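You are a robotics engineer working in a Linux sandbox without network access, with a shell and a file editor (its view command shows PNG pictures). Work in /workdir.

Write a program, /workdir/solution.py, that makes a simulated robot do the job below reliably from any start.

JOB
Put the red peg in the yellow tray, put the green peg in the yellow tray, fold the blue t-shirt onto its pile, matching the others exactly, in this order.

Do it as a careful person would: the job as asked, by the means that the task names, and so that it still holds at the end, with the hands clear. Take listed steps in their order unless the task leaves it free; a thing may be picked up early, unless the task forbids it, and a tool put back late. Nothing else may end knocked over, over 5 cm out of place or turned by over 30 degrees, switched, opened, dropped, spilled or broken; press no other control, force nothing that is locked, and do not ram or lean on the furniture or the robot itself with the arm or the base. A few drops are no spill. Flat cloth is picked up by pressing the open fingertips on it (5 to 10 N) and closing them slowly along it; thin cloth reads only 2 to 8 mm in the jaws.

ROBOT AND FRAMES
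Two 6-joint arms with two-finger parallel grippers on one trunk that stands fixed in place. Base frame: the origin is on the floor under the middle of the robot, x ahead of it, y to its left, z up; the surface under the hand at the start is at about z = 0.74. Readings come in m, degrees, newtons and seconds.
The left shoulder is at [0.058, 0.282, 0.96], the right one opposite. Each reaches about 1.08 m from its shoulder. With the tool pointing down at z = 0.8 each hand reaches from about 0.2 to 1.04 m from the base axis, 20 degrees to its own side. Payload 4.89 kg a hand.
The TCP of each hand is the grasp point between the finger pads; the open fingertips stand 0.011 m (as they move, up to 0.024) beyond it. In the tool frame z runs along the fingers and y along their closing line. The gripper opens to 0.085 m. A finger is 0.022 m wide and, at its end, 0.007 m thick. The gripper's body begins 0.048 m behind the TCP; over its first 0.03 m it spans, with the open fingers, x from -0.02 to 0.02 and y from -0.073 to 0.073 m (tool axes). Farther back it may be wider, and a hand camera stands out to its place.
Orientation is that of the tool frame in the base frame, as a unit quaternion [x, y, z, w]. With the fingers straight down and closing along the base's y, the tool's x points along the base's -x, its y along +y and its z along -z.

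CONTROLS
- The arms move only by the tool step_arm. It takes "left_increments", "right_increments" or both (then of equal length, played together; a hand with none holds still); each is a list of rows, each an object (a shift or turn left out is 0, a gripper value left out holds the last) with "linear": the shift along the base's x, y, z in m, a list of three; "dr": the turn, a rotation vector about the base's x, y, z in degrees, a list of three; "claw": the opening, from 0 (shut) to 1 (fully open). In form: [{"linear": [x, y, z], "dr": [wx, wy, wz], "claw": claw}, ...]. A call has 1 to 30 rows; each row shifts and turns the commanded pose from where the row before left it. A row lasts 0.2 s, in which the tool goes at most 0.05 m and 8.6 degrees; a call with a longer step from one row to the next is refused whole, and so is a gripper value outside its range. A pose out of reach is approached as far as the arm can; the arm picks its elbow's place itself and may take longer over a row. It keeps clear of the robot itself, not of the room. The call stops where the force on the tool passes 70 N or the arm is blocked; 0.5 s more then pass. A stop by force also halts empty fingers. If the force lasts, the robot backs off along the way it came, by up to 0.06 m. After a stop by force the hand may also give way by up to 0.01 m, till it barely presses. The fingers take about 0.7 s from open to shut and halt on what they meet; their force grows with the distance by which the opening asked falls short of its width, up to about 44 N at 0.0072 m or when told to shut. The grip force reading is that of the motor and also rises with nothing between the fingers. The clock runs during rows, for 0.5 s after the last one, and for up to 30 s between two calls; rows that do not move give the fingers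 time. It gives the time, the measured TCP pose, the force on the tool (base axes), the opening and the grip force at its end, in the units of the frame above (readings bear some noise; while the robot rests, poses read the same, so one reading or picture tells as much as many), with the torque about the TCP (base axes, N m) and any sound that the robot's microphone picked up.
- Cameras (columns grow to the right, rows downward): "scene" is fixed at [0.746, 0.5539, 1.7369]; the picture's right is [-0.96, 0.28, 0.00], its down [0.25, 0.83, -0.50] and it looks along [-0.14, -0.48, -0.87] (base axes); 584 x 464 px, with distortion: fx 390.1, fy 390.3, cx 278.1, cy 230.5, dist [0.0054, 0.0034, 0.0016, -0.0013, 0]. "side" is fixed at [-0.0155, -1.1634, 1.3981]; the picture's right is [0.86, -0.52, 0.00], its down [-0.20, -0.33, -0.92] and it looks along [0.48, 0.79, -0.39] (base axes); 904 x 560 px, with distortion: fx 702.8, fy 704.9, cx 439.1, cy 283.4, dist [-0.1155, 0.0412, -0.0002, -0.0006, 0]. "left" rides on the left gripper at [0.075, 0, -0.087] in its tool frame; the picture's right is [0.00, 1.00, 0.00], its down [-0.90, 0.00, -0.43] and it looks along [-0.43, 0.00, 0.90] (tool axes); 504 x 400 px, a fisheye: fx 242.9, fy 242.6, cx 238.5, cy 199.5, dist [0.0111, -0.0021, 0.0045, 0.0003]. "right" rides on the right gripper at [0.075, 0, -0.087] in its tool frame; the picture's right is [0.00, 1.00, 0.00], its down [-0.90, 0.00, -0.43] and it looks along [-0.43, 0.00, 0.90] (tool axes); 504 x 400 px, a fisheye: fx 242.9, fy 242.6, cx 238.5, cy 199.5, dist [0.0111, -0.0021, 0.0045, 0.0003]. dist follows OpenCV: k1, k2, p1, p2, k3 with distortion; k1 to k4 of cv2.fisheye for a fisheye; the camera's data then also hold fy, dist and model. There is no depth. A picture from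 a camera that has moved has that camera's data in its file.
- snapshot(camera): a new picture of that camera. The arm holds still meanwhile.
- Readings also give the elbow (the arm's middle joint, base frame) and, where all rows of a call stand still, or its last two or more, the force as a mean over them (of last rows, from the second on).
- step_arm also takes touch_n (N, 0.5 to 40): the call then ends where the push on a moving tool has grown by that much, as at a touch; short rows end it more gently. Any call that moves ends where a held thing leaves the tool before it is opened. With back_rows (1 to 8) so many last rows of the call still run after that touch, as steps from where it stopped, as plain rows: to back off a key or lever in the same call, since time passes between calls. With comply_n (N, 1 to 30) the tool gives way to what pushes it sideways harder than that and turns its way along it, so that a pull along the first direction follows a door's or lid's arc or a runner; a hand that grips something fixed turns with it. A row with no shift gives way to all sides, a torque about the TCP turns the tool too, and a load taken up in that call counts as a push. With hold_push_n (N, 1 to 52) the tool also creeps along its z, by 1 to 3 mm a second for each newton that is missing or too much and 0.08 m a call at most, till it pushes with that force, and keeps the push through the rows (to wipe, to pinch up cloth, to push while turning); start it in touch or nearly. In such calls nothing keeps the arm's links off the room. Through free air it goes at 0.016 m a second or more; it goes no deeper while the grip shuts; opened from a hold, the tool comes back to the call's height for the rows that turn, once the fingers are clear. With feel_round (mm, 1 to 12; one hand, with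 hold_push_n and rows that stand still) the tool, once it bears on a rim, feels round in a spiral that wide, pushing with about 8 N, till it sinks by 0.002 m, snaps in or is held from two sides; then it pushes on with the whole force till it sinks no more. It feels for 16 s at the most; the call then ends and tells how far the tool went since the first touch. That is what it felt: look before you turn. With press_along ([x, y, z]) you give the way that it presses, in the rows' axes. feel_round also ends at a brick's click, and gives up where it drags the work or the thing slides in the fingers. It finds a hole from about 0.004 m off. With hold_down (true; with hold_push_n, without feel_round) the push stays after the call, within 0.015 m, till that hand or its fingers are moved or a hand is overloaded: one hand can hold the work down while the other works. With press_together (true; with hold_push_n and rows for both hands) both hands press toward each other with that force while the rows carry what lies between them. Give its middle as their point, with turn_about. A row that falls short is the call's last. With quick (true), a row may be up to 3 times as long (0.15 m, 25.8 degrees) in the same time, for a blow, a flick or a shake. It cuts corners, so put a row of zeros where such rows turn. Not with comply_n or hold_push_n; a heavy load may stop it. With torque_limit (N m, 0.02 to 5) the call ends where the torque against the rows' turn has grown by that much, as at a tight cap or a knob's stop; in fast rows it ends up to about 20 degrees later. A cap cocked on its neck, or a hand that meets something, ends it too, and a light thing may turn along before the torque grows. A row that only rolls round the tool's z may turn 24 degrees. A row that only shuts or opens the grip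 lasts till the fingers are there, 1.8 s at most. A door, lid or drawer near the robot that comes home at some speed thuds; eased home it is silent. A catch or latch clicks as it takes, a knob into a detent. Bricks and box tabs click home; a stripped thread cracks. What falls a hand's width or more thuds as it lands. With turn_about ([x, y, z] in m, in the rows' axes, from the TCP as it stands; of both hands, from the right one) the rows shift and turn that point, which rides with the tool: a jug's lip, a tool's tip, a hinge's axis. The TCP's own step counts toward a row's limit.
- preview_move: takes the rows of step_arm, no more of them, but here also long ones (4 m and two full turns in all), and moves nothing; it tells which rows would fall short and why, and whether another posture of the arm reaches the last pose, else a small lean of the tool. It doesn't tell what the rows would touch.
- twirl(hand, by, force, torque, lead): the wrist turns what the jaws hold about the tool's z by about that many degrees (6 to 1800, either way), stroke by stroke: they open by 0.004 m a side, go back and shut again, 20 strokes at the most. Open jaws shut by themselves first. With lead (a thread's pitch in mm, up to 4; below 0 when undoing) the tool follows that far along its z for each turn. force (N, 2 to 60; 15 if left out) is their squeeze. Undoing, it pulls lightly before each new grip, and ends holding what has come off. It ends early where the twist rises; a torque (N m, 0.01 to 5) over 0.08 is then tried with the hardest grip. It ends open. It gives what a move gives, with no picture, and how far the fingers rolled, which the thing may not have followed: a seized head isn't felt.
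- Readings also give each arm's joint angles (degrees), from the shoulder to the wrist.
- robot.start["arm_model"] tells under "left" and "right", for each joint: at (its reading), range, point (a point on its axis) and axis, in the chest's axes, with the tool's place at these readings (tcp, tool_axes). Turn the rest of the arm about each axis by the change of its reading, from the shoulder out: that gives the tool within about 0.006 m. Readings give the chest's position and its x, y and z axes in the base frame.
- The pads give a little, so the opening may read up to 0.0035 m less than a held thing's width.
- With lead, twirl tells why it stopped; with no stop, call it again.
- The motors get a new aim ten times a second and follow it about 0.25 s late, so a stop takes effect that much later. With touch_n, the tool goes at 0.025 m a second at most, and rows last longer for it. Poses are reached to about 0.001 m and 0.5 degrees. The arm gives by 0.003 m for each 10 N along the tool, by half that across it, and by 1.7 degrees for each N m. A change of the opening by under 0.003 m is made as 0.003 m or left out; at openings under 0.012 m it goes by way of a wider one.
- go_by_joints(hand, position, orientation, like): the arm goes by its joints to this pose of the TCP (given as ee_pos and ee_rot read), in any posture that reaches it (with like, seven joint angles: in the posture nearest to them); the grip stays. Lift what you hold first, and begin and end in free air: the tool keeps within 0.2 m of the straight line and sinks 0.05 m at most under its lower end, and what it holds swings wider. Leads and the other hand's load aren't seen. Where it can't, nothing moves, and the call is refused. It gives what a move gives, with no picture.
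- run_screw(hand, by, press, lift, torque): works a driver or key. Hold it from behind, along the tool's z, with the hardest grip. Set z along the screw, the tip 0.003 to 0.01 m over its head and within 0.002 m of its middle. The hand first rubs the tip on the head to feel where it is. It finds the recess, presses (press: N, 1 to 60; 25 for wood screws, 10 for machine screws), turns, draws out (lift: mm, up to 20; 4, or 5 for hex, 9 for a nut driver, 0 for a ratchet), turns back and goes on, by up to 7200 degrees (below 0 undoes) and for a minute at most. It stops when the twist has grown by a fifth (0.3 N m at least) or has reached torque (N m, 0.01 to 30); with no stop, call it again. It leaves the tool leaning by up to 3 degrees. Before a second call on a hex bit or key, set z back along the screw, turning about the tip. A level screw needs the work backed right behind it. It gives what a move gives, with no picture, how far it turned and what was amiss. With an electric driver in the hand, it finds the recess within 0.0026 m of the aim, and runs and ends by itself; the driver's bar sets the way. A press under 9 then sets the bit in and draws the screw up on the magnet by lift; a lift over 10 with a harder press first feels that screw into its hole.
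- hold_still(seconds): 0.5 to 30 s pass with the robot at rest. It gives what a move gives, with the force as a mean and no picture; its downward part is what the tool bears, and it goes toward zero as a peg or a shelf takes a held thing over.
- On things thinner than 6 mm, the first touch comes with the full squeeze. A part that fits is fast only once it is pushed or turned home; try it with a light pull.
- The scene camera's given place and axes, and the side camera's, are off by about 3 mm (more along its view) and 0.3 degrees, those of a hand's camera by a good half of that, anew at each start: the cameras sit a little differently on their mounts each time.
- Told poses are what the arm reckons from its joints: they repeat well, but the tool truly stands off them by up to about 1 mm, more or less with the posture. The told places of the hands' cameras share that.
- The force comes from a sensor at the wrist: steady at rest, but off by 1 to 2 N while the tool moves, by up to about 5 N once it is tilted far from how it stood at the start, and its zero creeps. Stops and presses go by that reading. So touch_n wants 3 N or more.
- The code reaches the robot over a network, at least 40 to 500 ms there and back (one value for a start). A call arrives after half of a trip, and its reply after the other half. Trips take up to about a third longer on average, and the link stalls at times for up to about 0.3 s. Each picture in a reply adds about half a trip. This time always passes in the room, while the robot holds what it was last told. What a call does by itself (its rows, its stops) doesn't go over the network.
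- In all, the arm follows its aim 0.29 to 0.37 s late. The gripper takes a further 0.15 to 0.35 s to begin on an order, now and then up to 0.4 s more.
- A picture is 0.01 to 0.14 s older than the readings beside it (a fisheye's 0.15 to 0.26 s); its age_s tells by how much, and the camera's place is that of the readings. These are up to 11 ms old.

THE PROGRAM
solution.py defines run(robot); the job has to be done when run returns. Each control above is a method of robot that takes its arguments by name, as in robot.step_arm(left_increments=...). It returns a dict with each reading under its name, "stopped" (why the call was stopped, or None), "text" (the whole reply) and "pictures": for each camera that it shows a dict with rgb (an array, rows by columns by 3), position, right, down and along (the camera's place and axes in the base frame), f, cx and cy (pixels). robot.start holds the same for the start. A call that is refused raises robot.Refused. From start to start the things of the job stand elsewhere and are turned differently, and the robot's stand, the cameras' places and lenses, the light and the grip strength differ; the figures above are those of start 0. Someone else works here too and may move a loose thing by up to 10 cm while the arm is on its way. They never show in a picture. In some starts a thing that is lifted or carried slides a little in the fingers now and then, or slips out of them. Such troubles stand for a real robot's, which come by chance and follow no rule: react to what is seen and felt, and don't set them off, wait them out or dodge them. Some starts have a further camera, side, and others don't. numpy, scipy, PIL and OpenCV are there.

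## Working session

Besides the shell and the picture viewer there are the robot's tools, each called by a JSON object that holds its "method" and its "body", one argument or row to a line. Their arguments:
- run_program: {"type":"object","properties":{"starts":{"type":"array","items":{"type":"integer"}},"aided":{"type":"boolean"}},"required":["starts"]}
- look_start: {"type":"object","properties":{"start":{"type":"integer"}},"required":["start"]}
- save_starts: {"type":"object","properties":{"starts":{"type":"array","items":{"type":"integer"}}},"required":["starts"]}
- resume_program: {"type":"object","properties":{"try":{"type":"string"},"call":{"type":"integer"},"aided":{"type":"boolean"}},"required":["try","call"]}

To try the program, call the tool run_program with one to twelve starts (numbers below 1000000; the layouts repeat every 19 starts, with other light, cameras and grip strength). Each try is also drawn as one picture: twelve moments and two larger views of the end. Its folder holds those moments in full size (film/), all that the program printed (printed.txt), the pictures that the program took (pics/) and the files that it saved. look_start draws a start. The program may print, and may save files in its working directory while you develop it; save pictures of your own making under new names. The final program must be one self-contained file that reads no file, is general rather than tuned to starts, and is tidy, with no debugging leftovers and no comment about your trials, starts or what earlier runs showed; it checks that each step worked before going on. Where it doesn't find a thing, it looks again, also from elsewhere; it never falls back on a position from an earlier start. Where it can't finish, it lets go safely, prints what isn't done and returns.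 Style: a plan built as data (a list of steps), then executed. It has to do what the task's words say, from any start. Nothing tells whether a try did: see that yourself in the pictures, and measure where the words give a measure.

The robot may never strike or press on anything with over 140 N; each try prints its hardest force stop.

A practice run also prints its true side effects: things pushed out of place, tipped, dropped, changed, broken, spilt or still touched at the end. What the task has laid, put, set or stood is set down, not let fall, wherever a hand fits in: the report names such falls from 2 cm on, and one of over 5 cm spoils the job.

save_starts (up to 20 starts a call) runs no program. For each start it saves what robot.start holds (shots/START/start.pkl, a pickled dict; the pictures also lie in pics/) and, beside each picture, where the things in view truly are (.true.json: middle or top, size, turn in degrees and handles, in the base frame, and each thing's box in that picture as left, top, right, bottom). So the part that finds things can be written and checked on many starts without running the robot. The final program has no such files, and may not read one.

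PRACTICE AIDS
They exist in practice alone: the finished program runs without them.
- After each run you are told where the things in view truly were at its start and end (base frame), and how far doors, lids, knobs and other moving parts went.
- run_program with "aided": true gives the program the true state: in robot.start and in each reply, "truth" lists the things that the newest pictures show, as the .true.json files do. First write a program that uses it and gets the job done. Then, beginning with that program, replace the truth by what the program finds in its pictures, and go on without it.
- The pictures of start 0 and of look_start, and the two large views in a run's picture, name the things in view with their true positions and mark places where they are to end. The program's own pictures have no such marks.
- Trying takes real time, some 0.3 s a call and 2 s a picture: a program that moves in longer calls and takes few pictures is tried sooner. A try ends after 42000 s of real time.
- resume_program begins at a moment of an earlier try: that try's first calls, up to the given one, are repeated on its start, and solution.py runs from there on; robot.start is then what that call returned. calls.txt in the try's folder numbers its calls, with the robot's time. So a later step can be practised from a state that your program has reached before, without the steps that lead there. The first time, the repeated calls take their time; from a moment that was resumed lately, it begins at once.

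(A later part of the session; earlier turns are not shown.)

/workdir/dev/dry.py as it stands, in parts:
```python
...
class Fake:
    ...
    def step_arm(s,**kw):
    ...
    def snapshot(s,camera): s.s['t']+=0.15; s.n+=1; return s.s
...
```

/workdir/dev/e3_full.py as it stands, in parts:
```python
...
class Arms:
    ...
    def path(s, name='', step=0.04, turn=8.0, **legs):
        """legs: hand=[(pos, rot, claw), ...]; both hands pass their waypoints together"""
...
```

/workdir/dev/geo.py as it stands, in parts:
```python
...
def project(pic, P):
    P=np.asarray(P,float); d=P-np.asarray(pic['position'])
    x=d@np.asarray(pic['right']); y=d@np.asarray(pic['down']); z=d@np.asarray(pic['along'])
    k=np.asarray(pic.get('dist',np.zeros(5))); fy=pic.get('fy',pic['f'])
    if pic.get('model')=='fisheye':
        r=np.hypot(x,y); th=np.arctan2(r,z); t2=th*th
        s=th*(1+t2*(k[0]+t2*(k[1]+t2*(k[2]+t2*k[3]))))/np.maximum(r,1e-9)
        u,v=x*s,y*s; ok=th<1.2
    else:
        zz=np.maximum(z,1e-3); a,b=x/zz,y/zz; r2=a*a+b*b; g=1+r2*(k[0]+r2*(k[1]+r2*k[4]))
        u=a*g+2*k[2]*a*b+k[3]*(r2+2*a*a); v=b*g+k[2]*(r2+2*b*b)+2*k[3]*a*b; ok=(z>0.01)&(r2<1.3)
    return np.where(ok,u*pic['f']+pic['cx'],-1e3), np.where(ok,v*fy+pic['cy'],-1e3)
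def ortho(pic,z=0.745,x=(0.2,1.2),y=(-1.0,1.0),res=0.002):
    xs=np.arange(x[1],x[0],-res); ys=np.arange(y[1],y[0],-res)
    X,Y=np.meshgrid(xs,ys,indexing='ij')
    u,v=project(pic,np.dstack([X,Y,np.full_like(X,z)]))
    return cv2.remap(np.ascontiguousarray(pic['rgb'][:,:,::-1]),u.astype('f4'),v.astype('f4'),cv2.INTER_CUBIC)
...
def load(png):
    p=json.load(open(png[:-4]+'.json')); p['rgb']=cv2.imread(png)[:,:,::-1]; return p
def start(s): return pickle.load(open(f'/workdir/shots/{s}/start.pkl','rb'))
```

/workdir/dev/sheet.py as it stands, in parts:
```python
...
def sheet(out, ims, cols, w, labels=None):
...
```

```bash
cd /workdir; cat > dev/p1_base.py <<'E'
"""Put two pegs in a tray, then fold a t-shirt onto its pile.

Lengths are in metres and angles in degrees, all in the base frame. A heading
is an angle about the vertical, counted from the x axis.
"""
from collections import namedtuple

import cv2
import numpy as np
from scipy.spatial.transform import Rotation

HANDS = ("left", "right")
TABLE = 0.74
TIPS = 0.024  # how far the nearly shut fingertips stand beyond the TCP
OPENING = 0.085
ROW_SHIFT, ROW_TURN, CALL_ROWS = 0.049, 8.5, 30


class Unfinished(Exception):
    """A step could not be completed."""


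# ---------------------------------------------------------------- geometry

def way(heading):
    return np.array([np.cos(np.radians(heading)), np.sin(np.radians(heading))])


def heading_of(vector):
    return float(np.degrees(np.arctan2(vector[1], vector[0])))


def wrap(angle, period=360.0):
    return (angle + period / 2) % period - period / 2


def at(point, z):
    return np.array([point[0], point[1], z])


def length(vector):
    return float(np.linalg.norm(vector))


class Frame:
    """Level axes at a point: the first along a heading, the second to its left."""

    def __init__(self, origin, heading):
        self.origin, self.heading = np.array(origin[:2], float), heading
        self.axes = np.array([way(heading), way(heading + 90)])

    def point(self, along, left=0.0):
        return self.origin + np.array([along, left]) @ self.axes

    def local(self, points):
        return (np.asarray(points) - self.origin) @ self.axes.T


def tool(yaw=0.0, lean=0.0, toward=0.0):
    """Fingers down and closing across the heading yaw, their tips leaned toward a heading."""
    tilt = Rotation.from_rotvec(np.radians(lean) * np.append(way(toward - 90), 0))
    return tilt * Rotation.from_euler("z", yaw, degrees=True) * Rotation.from_quat([0, 1, 0, 0])


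def arm_base(hand):
    return np.array([0.06, 0.42 if hand == "left" else -0.42, 0.96])


def reaches(hand, pos, rot):
    """Whether upper arm and forearm span the way to this tool pose with something to spare."""
    fingers = rot.apply([0, 0, 1])
    wrist = pos - 0.242 * fingers - arm_base(hand)
    swing = np.degrees(np.arcsin(min(0.134 / length(wrist[:2]), 1)))
    plane = heading_of(wrist) + (swing if hand == "left" else -swing)
    link = np.cross(fingers, np.append(way(plane + 90), 0))
    forearm_end = wrist - 0.1 * link / length(link)
    return np.hypot(forearm_end[:2] @ way(plane), forearm_end[2]) <= 0.795


def leaned(hand, pos, yaw, lean=0.0, toward=0.0):
    """The given tool orientation, leaned outward as far as the arm needs to reach pos, or None."""
    outward = heading_of(pos - arm_base(hand))
    for more in range(0, 61 - int(lean), 2):
        total = lean * way(toward) + more * way(outward)
        rot = tool(yaw, length(total), heading_of(total))
        if reaches(hand, pos, rot):
            return rot
    return None


# ---------------------------------------------------------------- motion

Aim = namedtuple("Aim", "pos rot claw", defaults=(None, None, None))


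def claw(width):
    return min(width / OPENING, 1.0)


class Arms:
    """Moves the hands through aims and keeps track of their commanded poses."""

    def __init__(self, robot):
        self.robot = robot
        self.reading = robot.start
        self.pos, self.rot = {}, {}
        self.take_readings()

    def take_readings(self):
        for hand in HANDS:
            self.pos[hand] = np.array(self.reading[hand + "_ee_pos"])
            self.rot[hand] = Rotation.from_quat(self.reading[hand + "_ee_rot"])

    def width(self, hand):
        return self.reading[hand + "_grip_width"]

    def move(self, paths, step=ROW_SHIFT, **options):
        """Take the hands through their lists of aims, in step. True if they arrived."""
        rows = {hand: [] for hand in paths}
        pos, rot = dict(self.pos), dict(self.rot)
        for aims in zip(*paths.values()):
            legs = {}
            for hand, aim in zip(paths, aims):
                shift = np.zeros(3) if aim.pos is None else aim.pos - pos[hand]
                turn = Rotation.identity() if aim.rot is None else aim.rot * rot[hand].inv()
                pos[hand], rot[hand] = pos[hand] + shift, turn * rot[hand]
                legs[hand] = shift, turn.as_rotvec(degrees=True), aim.claw
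            count = max(1, *(int(np.ceil(max(length(shift) / step, length(turn) / ROW_TURN)))
                             for shift, turn, _ in legs.values()))
            for hand, (shift, turn, opening) in legs.items():
                row = {"linear": (shift / count).tolist(), "dr": (turn / count).tolist()}
                rows[hand] += [row if opening is None else {**row, "claw": opening}] * count
        for first in range(0, len(next(iter(rows.values()))), CALL_ROWS):
            wall = time.time()  # dev
            self.reading = self.robot.step_arm(
                **{hand + "_increments": rows[hand][first:first + CALL_ROWS] for hand in paths}, **options)
            log_call(self.reading, wall, len(rows[hand]))  # dev
            if self.reading["stopped"]:
                break
        missed = max(length(pos[hand] - self.reading[hand + "_ee_pos"]) for hand in paths)
        if self.reading["stopped"] or missed > 0.012:
            log("   SHORT", round(missed, 3), self.reading["text"][-200:] if not self.reading["stopped"] else "")  # dev
            self.take_readings()
            return False
        self.pos, self.rot = pos, rot
        return True

    def go(self, hand, *aims, **options):
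        return self.move({hand: aims}, **options)

    def picture(self, camera):
        reply = self.robot.snapshot(camera=camera)
        log_snap(reply, camera)  # dev
        return reply["pictures"][camera]


E
cat > dev/p0_dev.py <<'E'
import time, sys
DEV = {'truth': [], 'n': 0}
def log(*a):
    with open('log.txt', 'a') as f: print(*a, file=f)
def log_truth(r):
    if r.get('truth'): DEV['truth'] = r['truth']
    for th in r.get('truth') or []:
        if th.get('name') == 'blue t-shirt' and DEV.get('T') != th:
            DEV['T'] = th; log('     T', th['own_corners'], th['neck'], th['lies_open'], th['top_z'], th['corners'], {k: v for k, v in th.items() if k not in ('name', 'centre', 'corners', 'top_z', 'own_corners', 'lies_open', 'neck', 'box')} or '')
def log_call(l, wall, n):
    DEV['n'] += 1; f = sys._getframe(2); names = []
    while f and f.f_code.co_name != 'run' and len(names) < 3:
        if f.f_code.co_name not in ('go', 'move'): names.append(f.f_code.co_name)
        f = f.f_back
    DEV['last'] = '<'.join(names)
    log(f"{DEV['n']} [{DEV['last']}] t={l['t']:.1f} rows={n} wall={time.time()-wall:.0f} stop={l['stopped']}", *[f"| {h[0]} {np.round(l[h + '_ee_pos'], 3).tolist()} Fz {l[h + '_ft_force'][2]} w {l[h + '_grip_width']} ff {l[h + '_finger_force']}" for h in ('left', 'right')])
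    log_truth(l)
def log_snap(r, c):
    DEV['n'] += 1; log(DEV['n'], 'snap', c); log_truth(r)
def peek(job, *cams):
    for c in cams or ('scene', 'side'):
        if c in job.arms.robot.start['pictures']: job.arms.picture(c)
E
cat > dev/p2_see.py <<'E'
# ---------------------------------------------------------------- seeing

def fisheye_pixels(picture, points):
    """Where points show in a hand camera, and which of them the open gripper leaves in view."""
    offset = points - np.asarray(picture["position"], np.float32)
    right, down, along = (offset @ np.asarray(picture[axis], np.float32) for axis in ("right", "down", "along"))
    off_axis = np.hypot(right, down)
    angle = np.arctan2(off_axis, along)
    scale = angle * (1 + angle ** 2 * np.polyval(picture["dist"][::-1], angle ** 2)) / np.maximum(off_axis, 1e-6)
    right, down = right * scale, down * scale
    column, row = right * picture["f"] + picture["cx"], down * picture["fy"] + picture["cy"]
    clear = (down < 0.12) | ((np.abs(right) < 0.3) & (down < 0.5))
    inside = (angle < 1.0) & (row > 1) & (column > 1) & (column < picture["rgb"].shape[1] - 2)
    return column.astype(np.float32), row.astype(np.float32), clear & inside


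class Top:
    """Hand camera pictures drawn onto the level plane z, each spot from the nearest camera."""

    def __init__(self, pictures, z, low=(0.15, -1.0), high=(1.3, 1.0), cell=0.0025):
        self.low, self.cell = np.array(low, float), cell
        x, y = np.meshgrid(*(np.arange(a, b, cell, dtype=np.float32) for a, b in zip(low, high)), indexing="ij")
        self.xy = np.dstack([x, y])
        spots = np.dstack([x, y, np.full_like(x, z)])
        rgb = np.zeros(spots.shape, np.uint8)
        nearest = np.full(x.shape, np.inf)
        for picture in pictures:
            column, row, clear = fisheye_pixels(picture, spots)
            distance = np.hypot(x - picture["position"][0], y - picture["position"][1])
            better = clear & (distance < nearest)
            rgb[better] = cv2.remap(np.ascontiguousarray(picture["rgb"]), column, row, cv2.INTER_LINEAR)[better]
            nearest[better] = distance[better]
        self.rgb, self.seen = rgb, np.isfinite(nearest)
        red, green, blue = cv2.split(cv2.GaussianBlur(rgb.astype(np.float32), (0, 0), 0.7) + 4)
        lit = self.seen & (red + green + blue > 60)
        self.colour = {
            "blue": lit & (blue > 1.6 * red) & (blue > 1.2 * green),
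            "red": lit & (green < 0.6 * red) & (blue < 0.7 * red),
            "green": lit & (green > 1.15 * red) & (green > 1.25 * blue),
            "yellow": lit & (blue < 0.33 * green) & (green > 0.65 * red) & (green < 1.1 * red),
            "wood": lit & (red > 1.3 * blue) & (green > 0.65 * red) & (green < 1.02 * red),
        }
        self.cloth = filled(self.colour["blue"])

    @classmethod
    def around(cls, pictures, z, point, radius, cell=0.001):
        return cls(pictures, z, np.asarray(point[:2]) - radius, np.asarray(point[:2]) + radius, cell)

    def patches(self, mask, least_area):
        """The connected parts of a mask that are large enough, largest first."""
        _, labels, stats, _ = cv2.connectedComponentsWithStats(mask.astype(np.uint8))
        areas = stats[1:, cv2.CC_STAT_AREA] * self.cell ** 2
        return [labels == index + 1 for index in np.argsort(-areas) if areas[index] >= least_area]

    def grown(self, mask, margin):
        return self.distance_to(mask) <= margin

    def distance_to(self, mask):
        return cv2.distanceTransform((~mask).astype(np.uint8), cv2.DIST_L2, 5) * self.cell

    def outline(self, mask):
        contours, _ = cv2.findContours(mask.astype(np.uint8), cv2.RETR_EXTERNAL, cv2.CHAIN_APPROX_NONE)
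        return self.low + self.cell * max(contours, key=len)[:, 0, ::-1]

    def sample(self, image, points):
        index = np.clip(np.round((np.asarray(points) - self.low) / self.cell).astype(int), 0, np.array(image.shape[:2]) - 1)
        return image[index[..., 0], index[..., 1]]

    def prints(self):
        """The printed patches on cloth: holes in the blue that are mostly white."""
        white = self.rgb.min(axis=2) > 1.8 * np.median(self.rgb[self.colour["blue"]][:, 0]) + 20
        holes = self.grown(self.cloth & ~self.colour["blue"], 0.012) & self.cloth
        return [part for part in self.patches(holes, 0.004) if white[part].mean() > 0.08]


def filled(mask):
    contours, _ = cv2.findContours(mask.astype(np.uint8), cv2.RETR_EXTERNAL, cv2.CHAIN_APPROX_SIMPLE)
    return cv2.drawContours(np.zeros(mask.shape, np.uint8), contours, -1, 1, cv2.FILLED) > 0


class Box(Frame):
    """A rectangle: a frame at its middle and its size along the frame's axes."""

    def __init__(self, origin, heading, size):
        super().__init__(origin, heading)
        self.size = np.array(size, float)

    @classmethod
    def around(cls, points, heading):
        frame = Frame(points[0], heading)
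        local = frame.local(points)
        low, high = local.min(axis=0), local.max(axis=0)
        return cls(frame.point(*(low + high) / 2), heading, high - low)

    @classmethod
    def tightest(cls, points):
        """The smallest rectangle around the points, its first axis along its longer side."""
        _, (first, second), angle = cv2.minAreaRect(np.float32(points) * 1000)
        return cls.around(points, wrap(angle if first >= second else angle + 90, 180))

    def holds(self, points, margin=0.0):
        return (np.abs(self.local(points)) <= self.size / 2 + margin).all(axis=-1)

    def __repr__(self): return f"Box({self.origin.round(4).tolist()}, {self.heading:.1f}, {self.size.round(4).tolist()})"  # dev


Table = namedtuple("Table", "near far left right")


def find_table(top):
    parts = top.patches(top.colour["wood"] | top.colour["yellow"] | top.cloth, 0.3)
    if not parts:
        return None
    x, y = top.xy[parts[0]].T
    return Table(*np.percentile(x, [0.2, 99.9]), *np.percentile(y, [99.9, 0.1]))


def find_tray(top):
    for part in top.patches(top.colour["yellow"] & ~top.cloth, 0.004):
        if top.seen[top.grown(part, 0.004)].all():
            return Box.tightest(top.xy[part])
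    return None


def find_peg(top, colour, table):
    mask = top.colour[colour] & (top.xy[..., 1] < table.left) & (top.xy[..., 1] > table.right)
    for printed in top.prints() if top.cloth.any() else ():
        mask &= ~printed
    for part in top.patches(top.grown(mask, 0.003), 0.0004):
        points = top.xy[part & mask]
        peg = Box.around(points, wrap(heading_of(np.linalg.eigh(np.cov(points.T))[1][:, 1]), 180))
        if 0.025 < peg.size[0] < 0.11 and peg.size[1] < 0.045:
            return peg
    return None


def find_pile(top):
    """The folded shirts: a printed blue rectangle. Its first axis points to the collar."""
    for part in top.patches(top.cloth, 0.05):
        pile = Box.tightest(top.xy[part])
        marks = [top.xy[printed].mean(axis=0) for printed in top.prints() if part[printed].all()]
        if marks and part.sum() * top.cell ** 2 > 0.88 * pile.size.prod():
            toward_print = pile.local(marks[0])[0] > 0
            return Box(pile.origin, wrap(pile.heading + 180 * toward_print), pile.size)
    return None


E
cat > tmp/t1.py <<'E'
import sys,os,glob; sys.path.insert(0,'dev')
from geo import load, start, json, np
os.chdir('/workdir'); G={}
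exec(''.join(open(f'dev/{n}.py').read() for n in ('p0_dev','p1_base','p2_see')),G); globals().update(G)
for k in [1,2,3,4,5,6,7,8,9,14,17,18]:
    tr=[]
    for c in ('scene','side','left','right'): tr+=json.load(open(f'shots/{k}/pics/000_{c}.true.json'))['things']
    g=lambda n:[t for t in tr if t['name']==n]
    P=[load(f'runs/003_start{k}/pics/002_left.png'),load(f'runs/003_start{k}/pics/003_right.png')]
    t=time.time(); top=Top(P,0.745); tb=find_table(top); T=g('peg tray')[0]['top']
    s=f'{k} {time.time()-t:.2f}s table err {np.round([tb.near-(T[0]-.48),tb.far-(T[0]+.27),tb.left-(T[1]+1.19)],3)}'
    for c in ('red','green'):
        p=find_peg(top,c,tb); q=g(c+' peg')[0]; s+=f" {c} {(p.origin-q['centre'][:2]).round(3)} {wrap(p.heading-q['yaw']-90,180):.0f}" if p else ' NONE'
    tr_=find_tray(Top(P,0.765)); s+=f' tray {(tr_.origin-T[:2]).round(3)} {tr_.heading:.0f} {tr_.size.round(3)}' if tr_ else ' no tray'
    pl=find_pile(Top(P,0.772)); q=max(g('folded blue t-shirt'),key=lambda t:t['centre'][2])
    s+=f" pile {(pl.origin-q['centre'][:2]).round(3)} {pl.heading-q['yaw']-90:.1f} {pl.size.round(3)}" if pl else ' no pile'
    print(s)
E
python3 tmp/t1.py
```

```text
1 0.08s table err [ 0.005  0.002 -0.008] red [-0.002 -0.001] 90 green [-0.003 -0.   ] 89 tray [-0.003 -0.   ] -90 [0.13  0.115] pile [0.001 0.001] -1.3 [0.347 0.277]
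2 0.04s table err [ 0.002 -0.    -0.005] red [0.002 0.002] 88 green [0.001 0.002] 89 tray [-0.005  0.002] -90 [0.13 0.12] pile [-0.003  0.001] -0.8 [0.346 0.274]
3 0.04s table err [-0.    -0.    -0.005] red [ 0. -0.] 90 green [ 0.    -0.001] -89 tray [-0.006 -0.004] -90 [0.127 0.112] pile [-0.003 -0.003] -1.0 [0.347 0.272]
4 0.04s table err [-0.    -0.    -0.013] red [ 0.    -0.003] -89 green [ 0.004 -0.004] 88 tray [-0.009  0.001] -90 [0.127 0.117] pile [-0.006 -0.003] 1.0 [0.345 0.275]
5 0.04s table err [-0.    -0.003 -0.01 ] red [-0.004 -0.003] -89 green [ 0.    -0.002] 89 tray [-0.006 -0.001] -90 [0.127 0.117] pile [-0.004 -0.001] -0.5 [0.351 0.277]
6 0.04s table err [-0.003  0.002 -0.008] red [ 0.002 -0.   ] -85 green [-0.001 -0.   ] 89 tray [-0.006 -0.   ] -90 [0.13  0.122] pile [-0.008 -0.002] -0.2 [0.347 0.278]
7 0.04s table err [-0.     0.002 -0.008] red [-0.    -0.002] -88 green [-0.002 -0.   ] -90 tray [-0.004 -0.   ] -90 [0.13  0.117] pile [-0.005 -0.001] -1.0 [0.347 0.275]
8 0.04s table err [-0.02  -0.    -0.005] red [-0.004 -0.001] 89 green [-0.004  0.001] -89 tray [-0.008  0.004] -90 [0.132 0.12 ] pile [-0.006  0.001] 0.2 [0.345 0.272]
9 0.04s table err [-0.02   0.002 -0.008] red [ 0.001 -0.002] 89 green [-0.002 -0.002] -88 tray [-0.008 -0.001] -90 [0.132 0.12 ] pile [-0.006 -0.003] -0.1 [0.349 0.275]
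14 0.03s table err [-0.003  0.005 -0.003] red [0.002 0.001] -90 green [ 0.007 -0.002] 89 no tray pile [-0.009 -0.005] 0.1 [0.347 0.276]
17 0.04s table err [-0.003  0.002 -0.008] red [-0.001 -0.   ] -88 green [-0.002  0.001] 90 tray [-0.008 -0.001] -90 [0.127 0.12 ] pile [-0.007 -0.002] 0.2 [0.349 0.278]Traceback (most recent call last):
  File "/workdir/tmp/t1.py", line 15, in <module>
    pl=find_pile(Top(P,0.772)); q=max(g('folded blue t-shirt'),key=lambda t:t['centre'][2])
                                  ~~~^^^^^^^^^^^^^^^^^^^^^^^^^^^^^^^^^^^^^^^^^^^^^^^^^^^^^^
ValueError: max() iterable argument is empty
```

```bash
cd /workdir; rm -f tmp/a.png; cat > tmp/v5.py <<'E'
import sys; sys.path.insert(0,'dev')
from geo import *; from sheet import sheet
import glob
ims=[]
for k in (7,17):
    tr=[]
    for c in ('scene','side','left','right'): tr+=json.load(open(f'shots/{k}/pics/000_{c}.true.json'))['things']
    ps=[t for t in tr if t['name']=='folded blue t-shirt']; c=ps[0]['centre']
    p=load(sorted(glob.glob(f'runs/003_start{k}/pics/*_right.png'))[0 if k==7 else -2]); p=load(f'runs/003_start{k}/pics/003_right.png')
    b=dict(x=(c[0]-.24,c[0]+.26),y=(c[1]-.2,c[1]+.2),res=0.0008)
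    im=ortho(p,0.772,**b)
    for t in ps:
        a=np.radians(t['yaw']); R=np.array([[np.cos(a),np.sin(a)],[-np.sin(a),np.cos(a)]])
        q=np.array([[1,1],[1,-1],[-1,-1],[-1,1]])*np.array(t['size'][:2])/2@R+t['centre'][:2]
        cv2.polylines(im,[np.c_[(b['y'][1]-q[:,1]),(b['x'][1]-q[:,0])].__truediv__(b['res']).round().astype('i4')],True,(0,255,255) if t['centre'][2]>.76 else (255,0,255),1)
    ims.append(im); print(k,p['position'],[(t['centre'],t['size']) for t in ps[:2]])
s=cv2.imread('runs/005_start7/pics/028_side.png'); ims.append(s[230:480,300:600])
sheet('tmp/a.png',ims,3,500)
E
python3 tmp/v5.py
```

```text
7 [0.5248, -0.4018, 1.336] [([0.569, -0.564, 0.769], [0.286, 0.372, 0.02]), ([0.587, -0.571, 0.749], [0.286, 0.372, 0.02])]
17 [0.5241, -0.3988, 1.3361] [([0.52, -0.443, 0.769], [0.286, 0.372, 0.02]), ([0.537, -0.448, 0.749], [0.286, 0.372, 0.02])]
```

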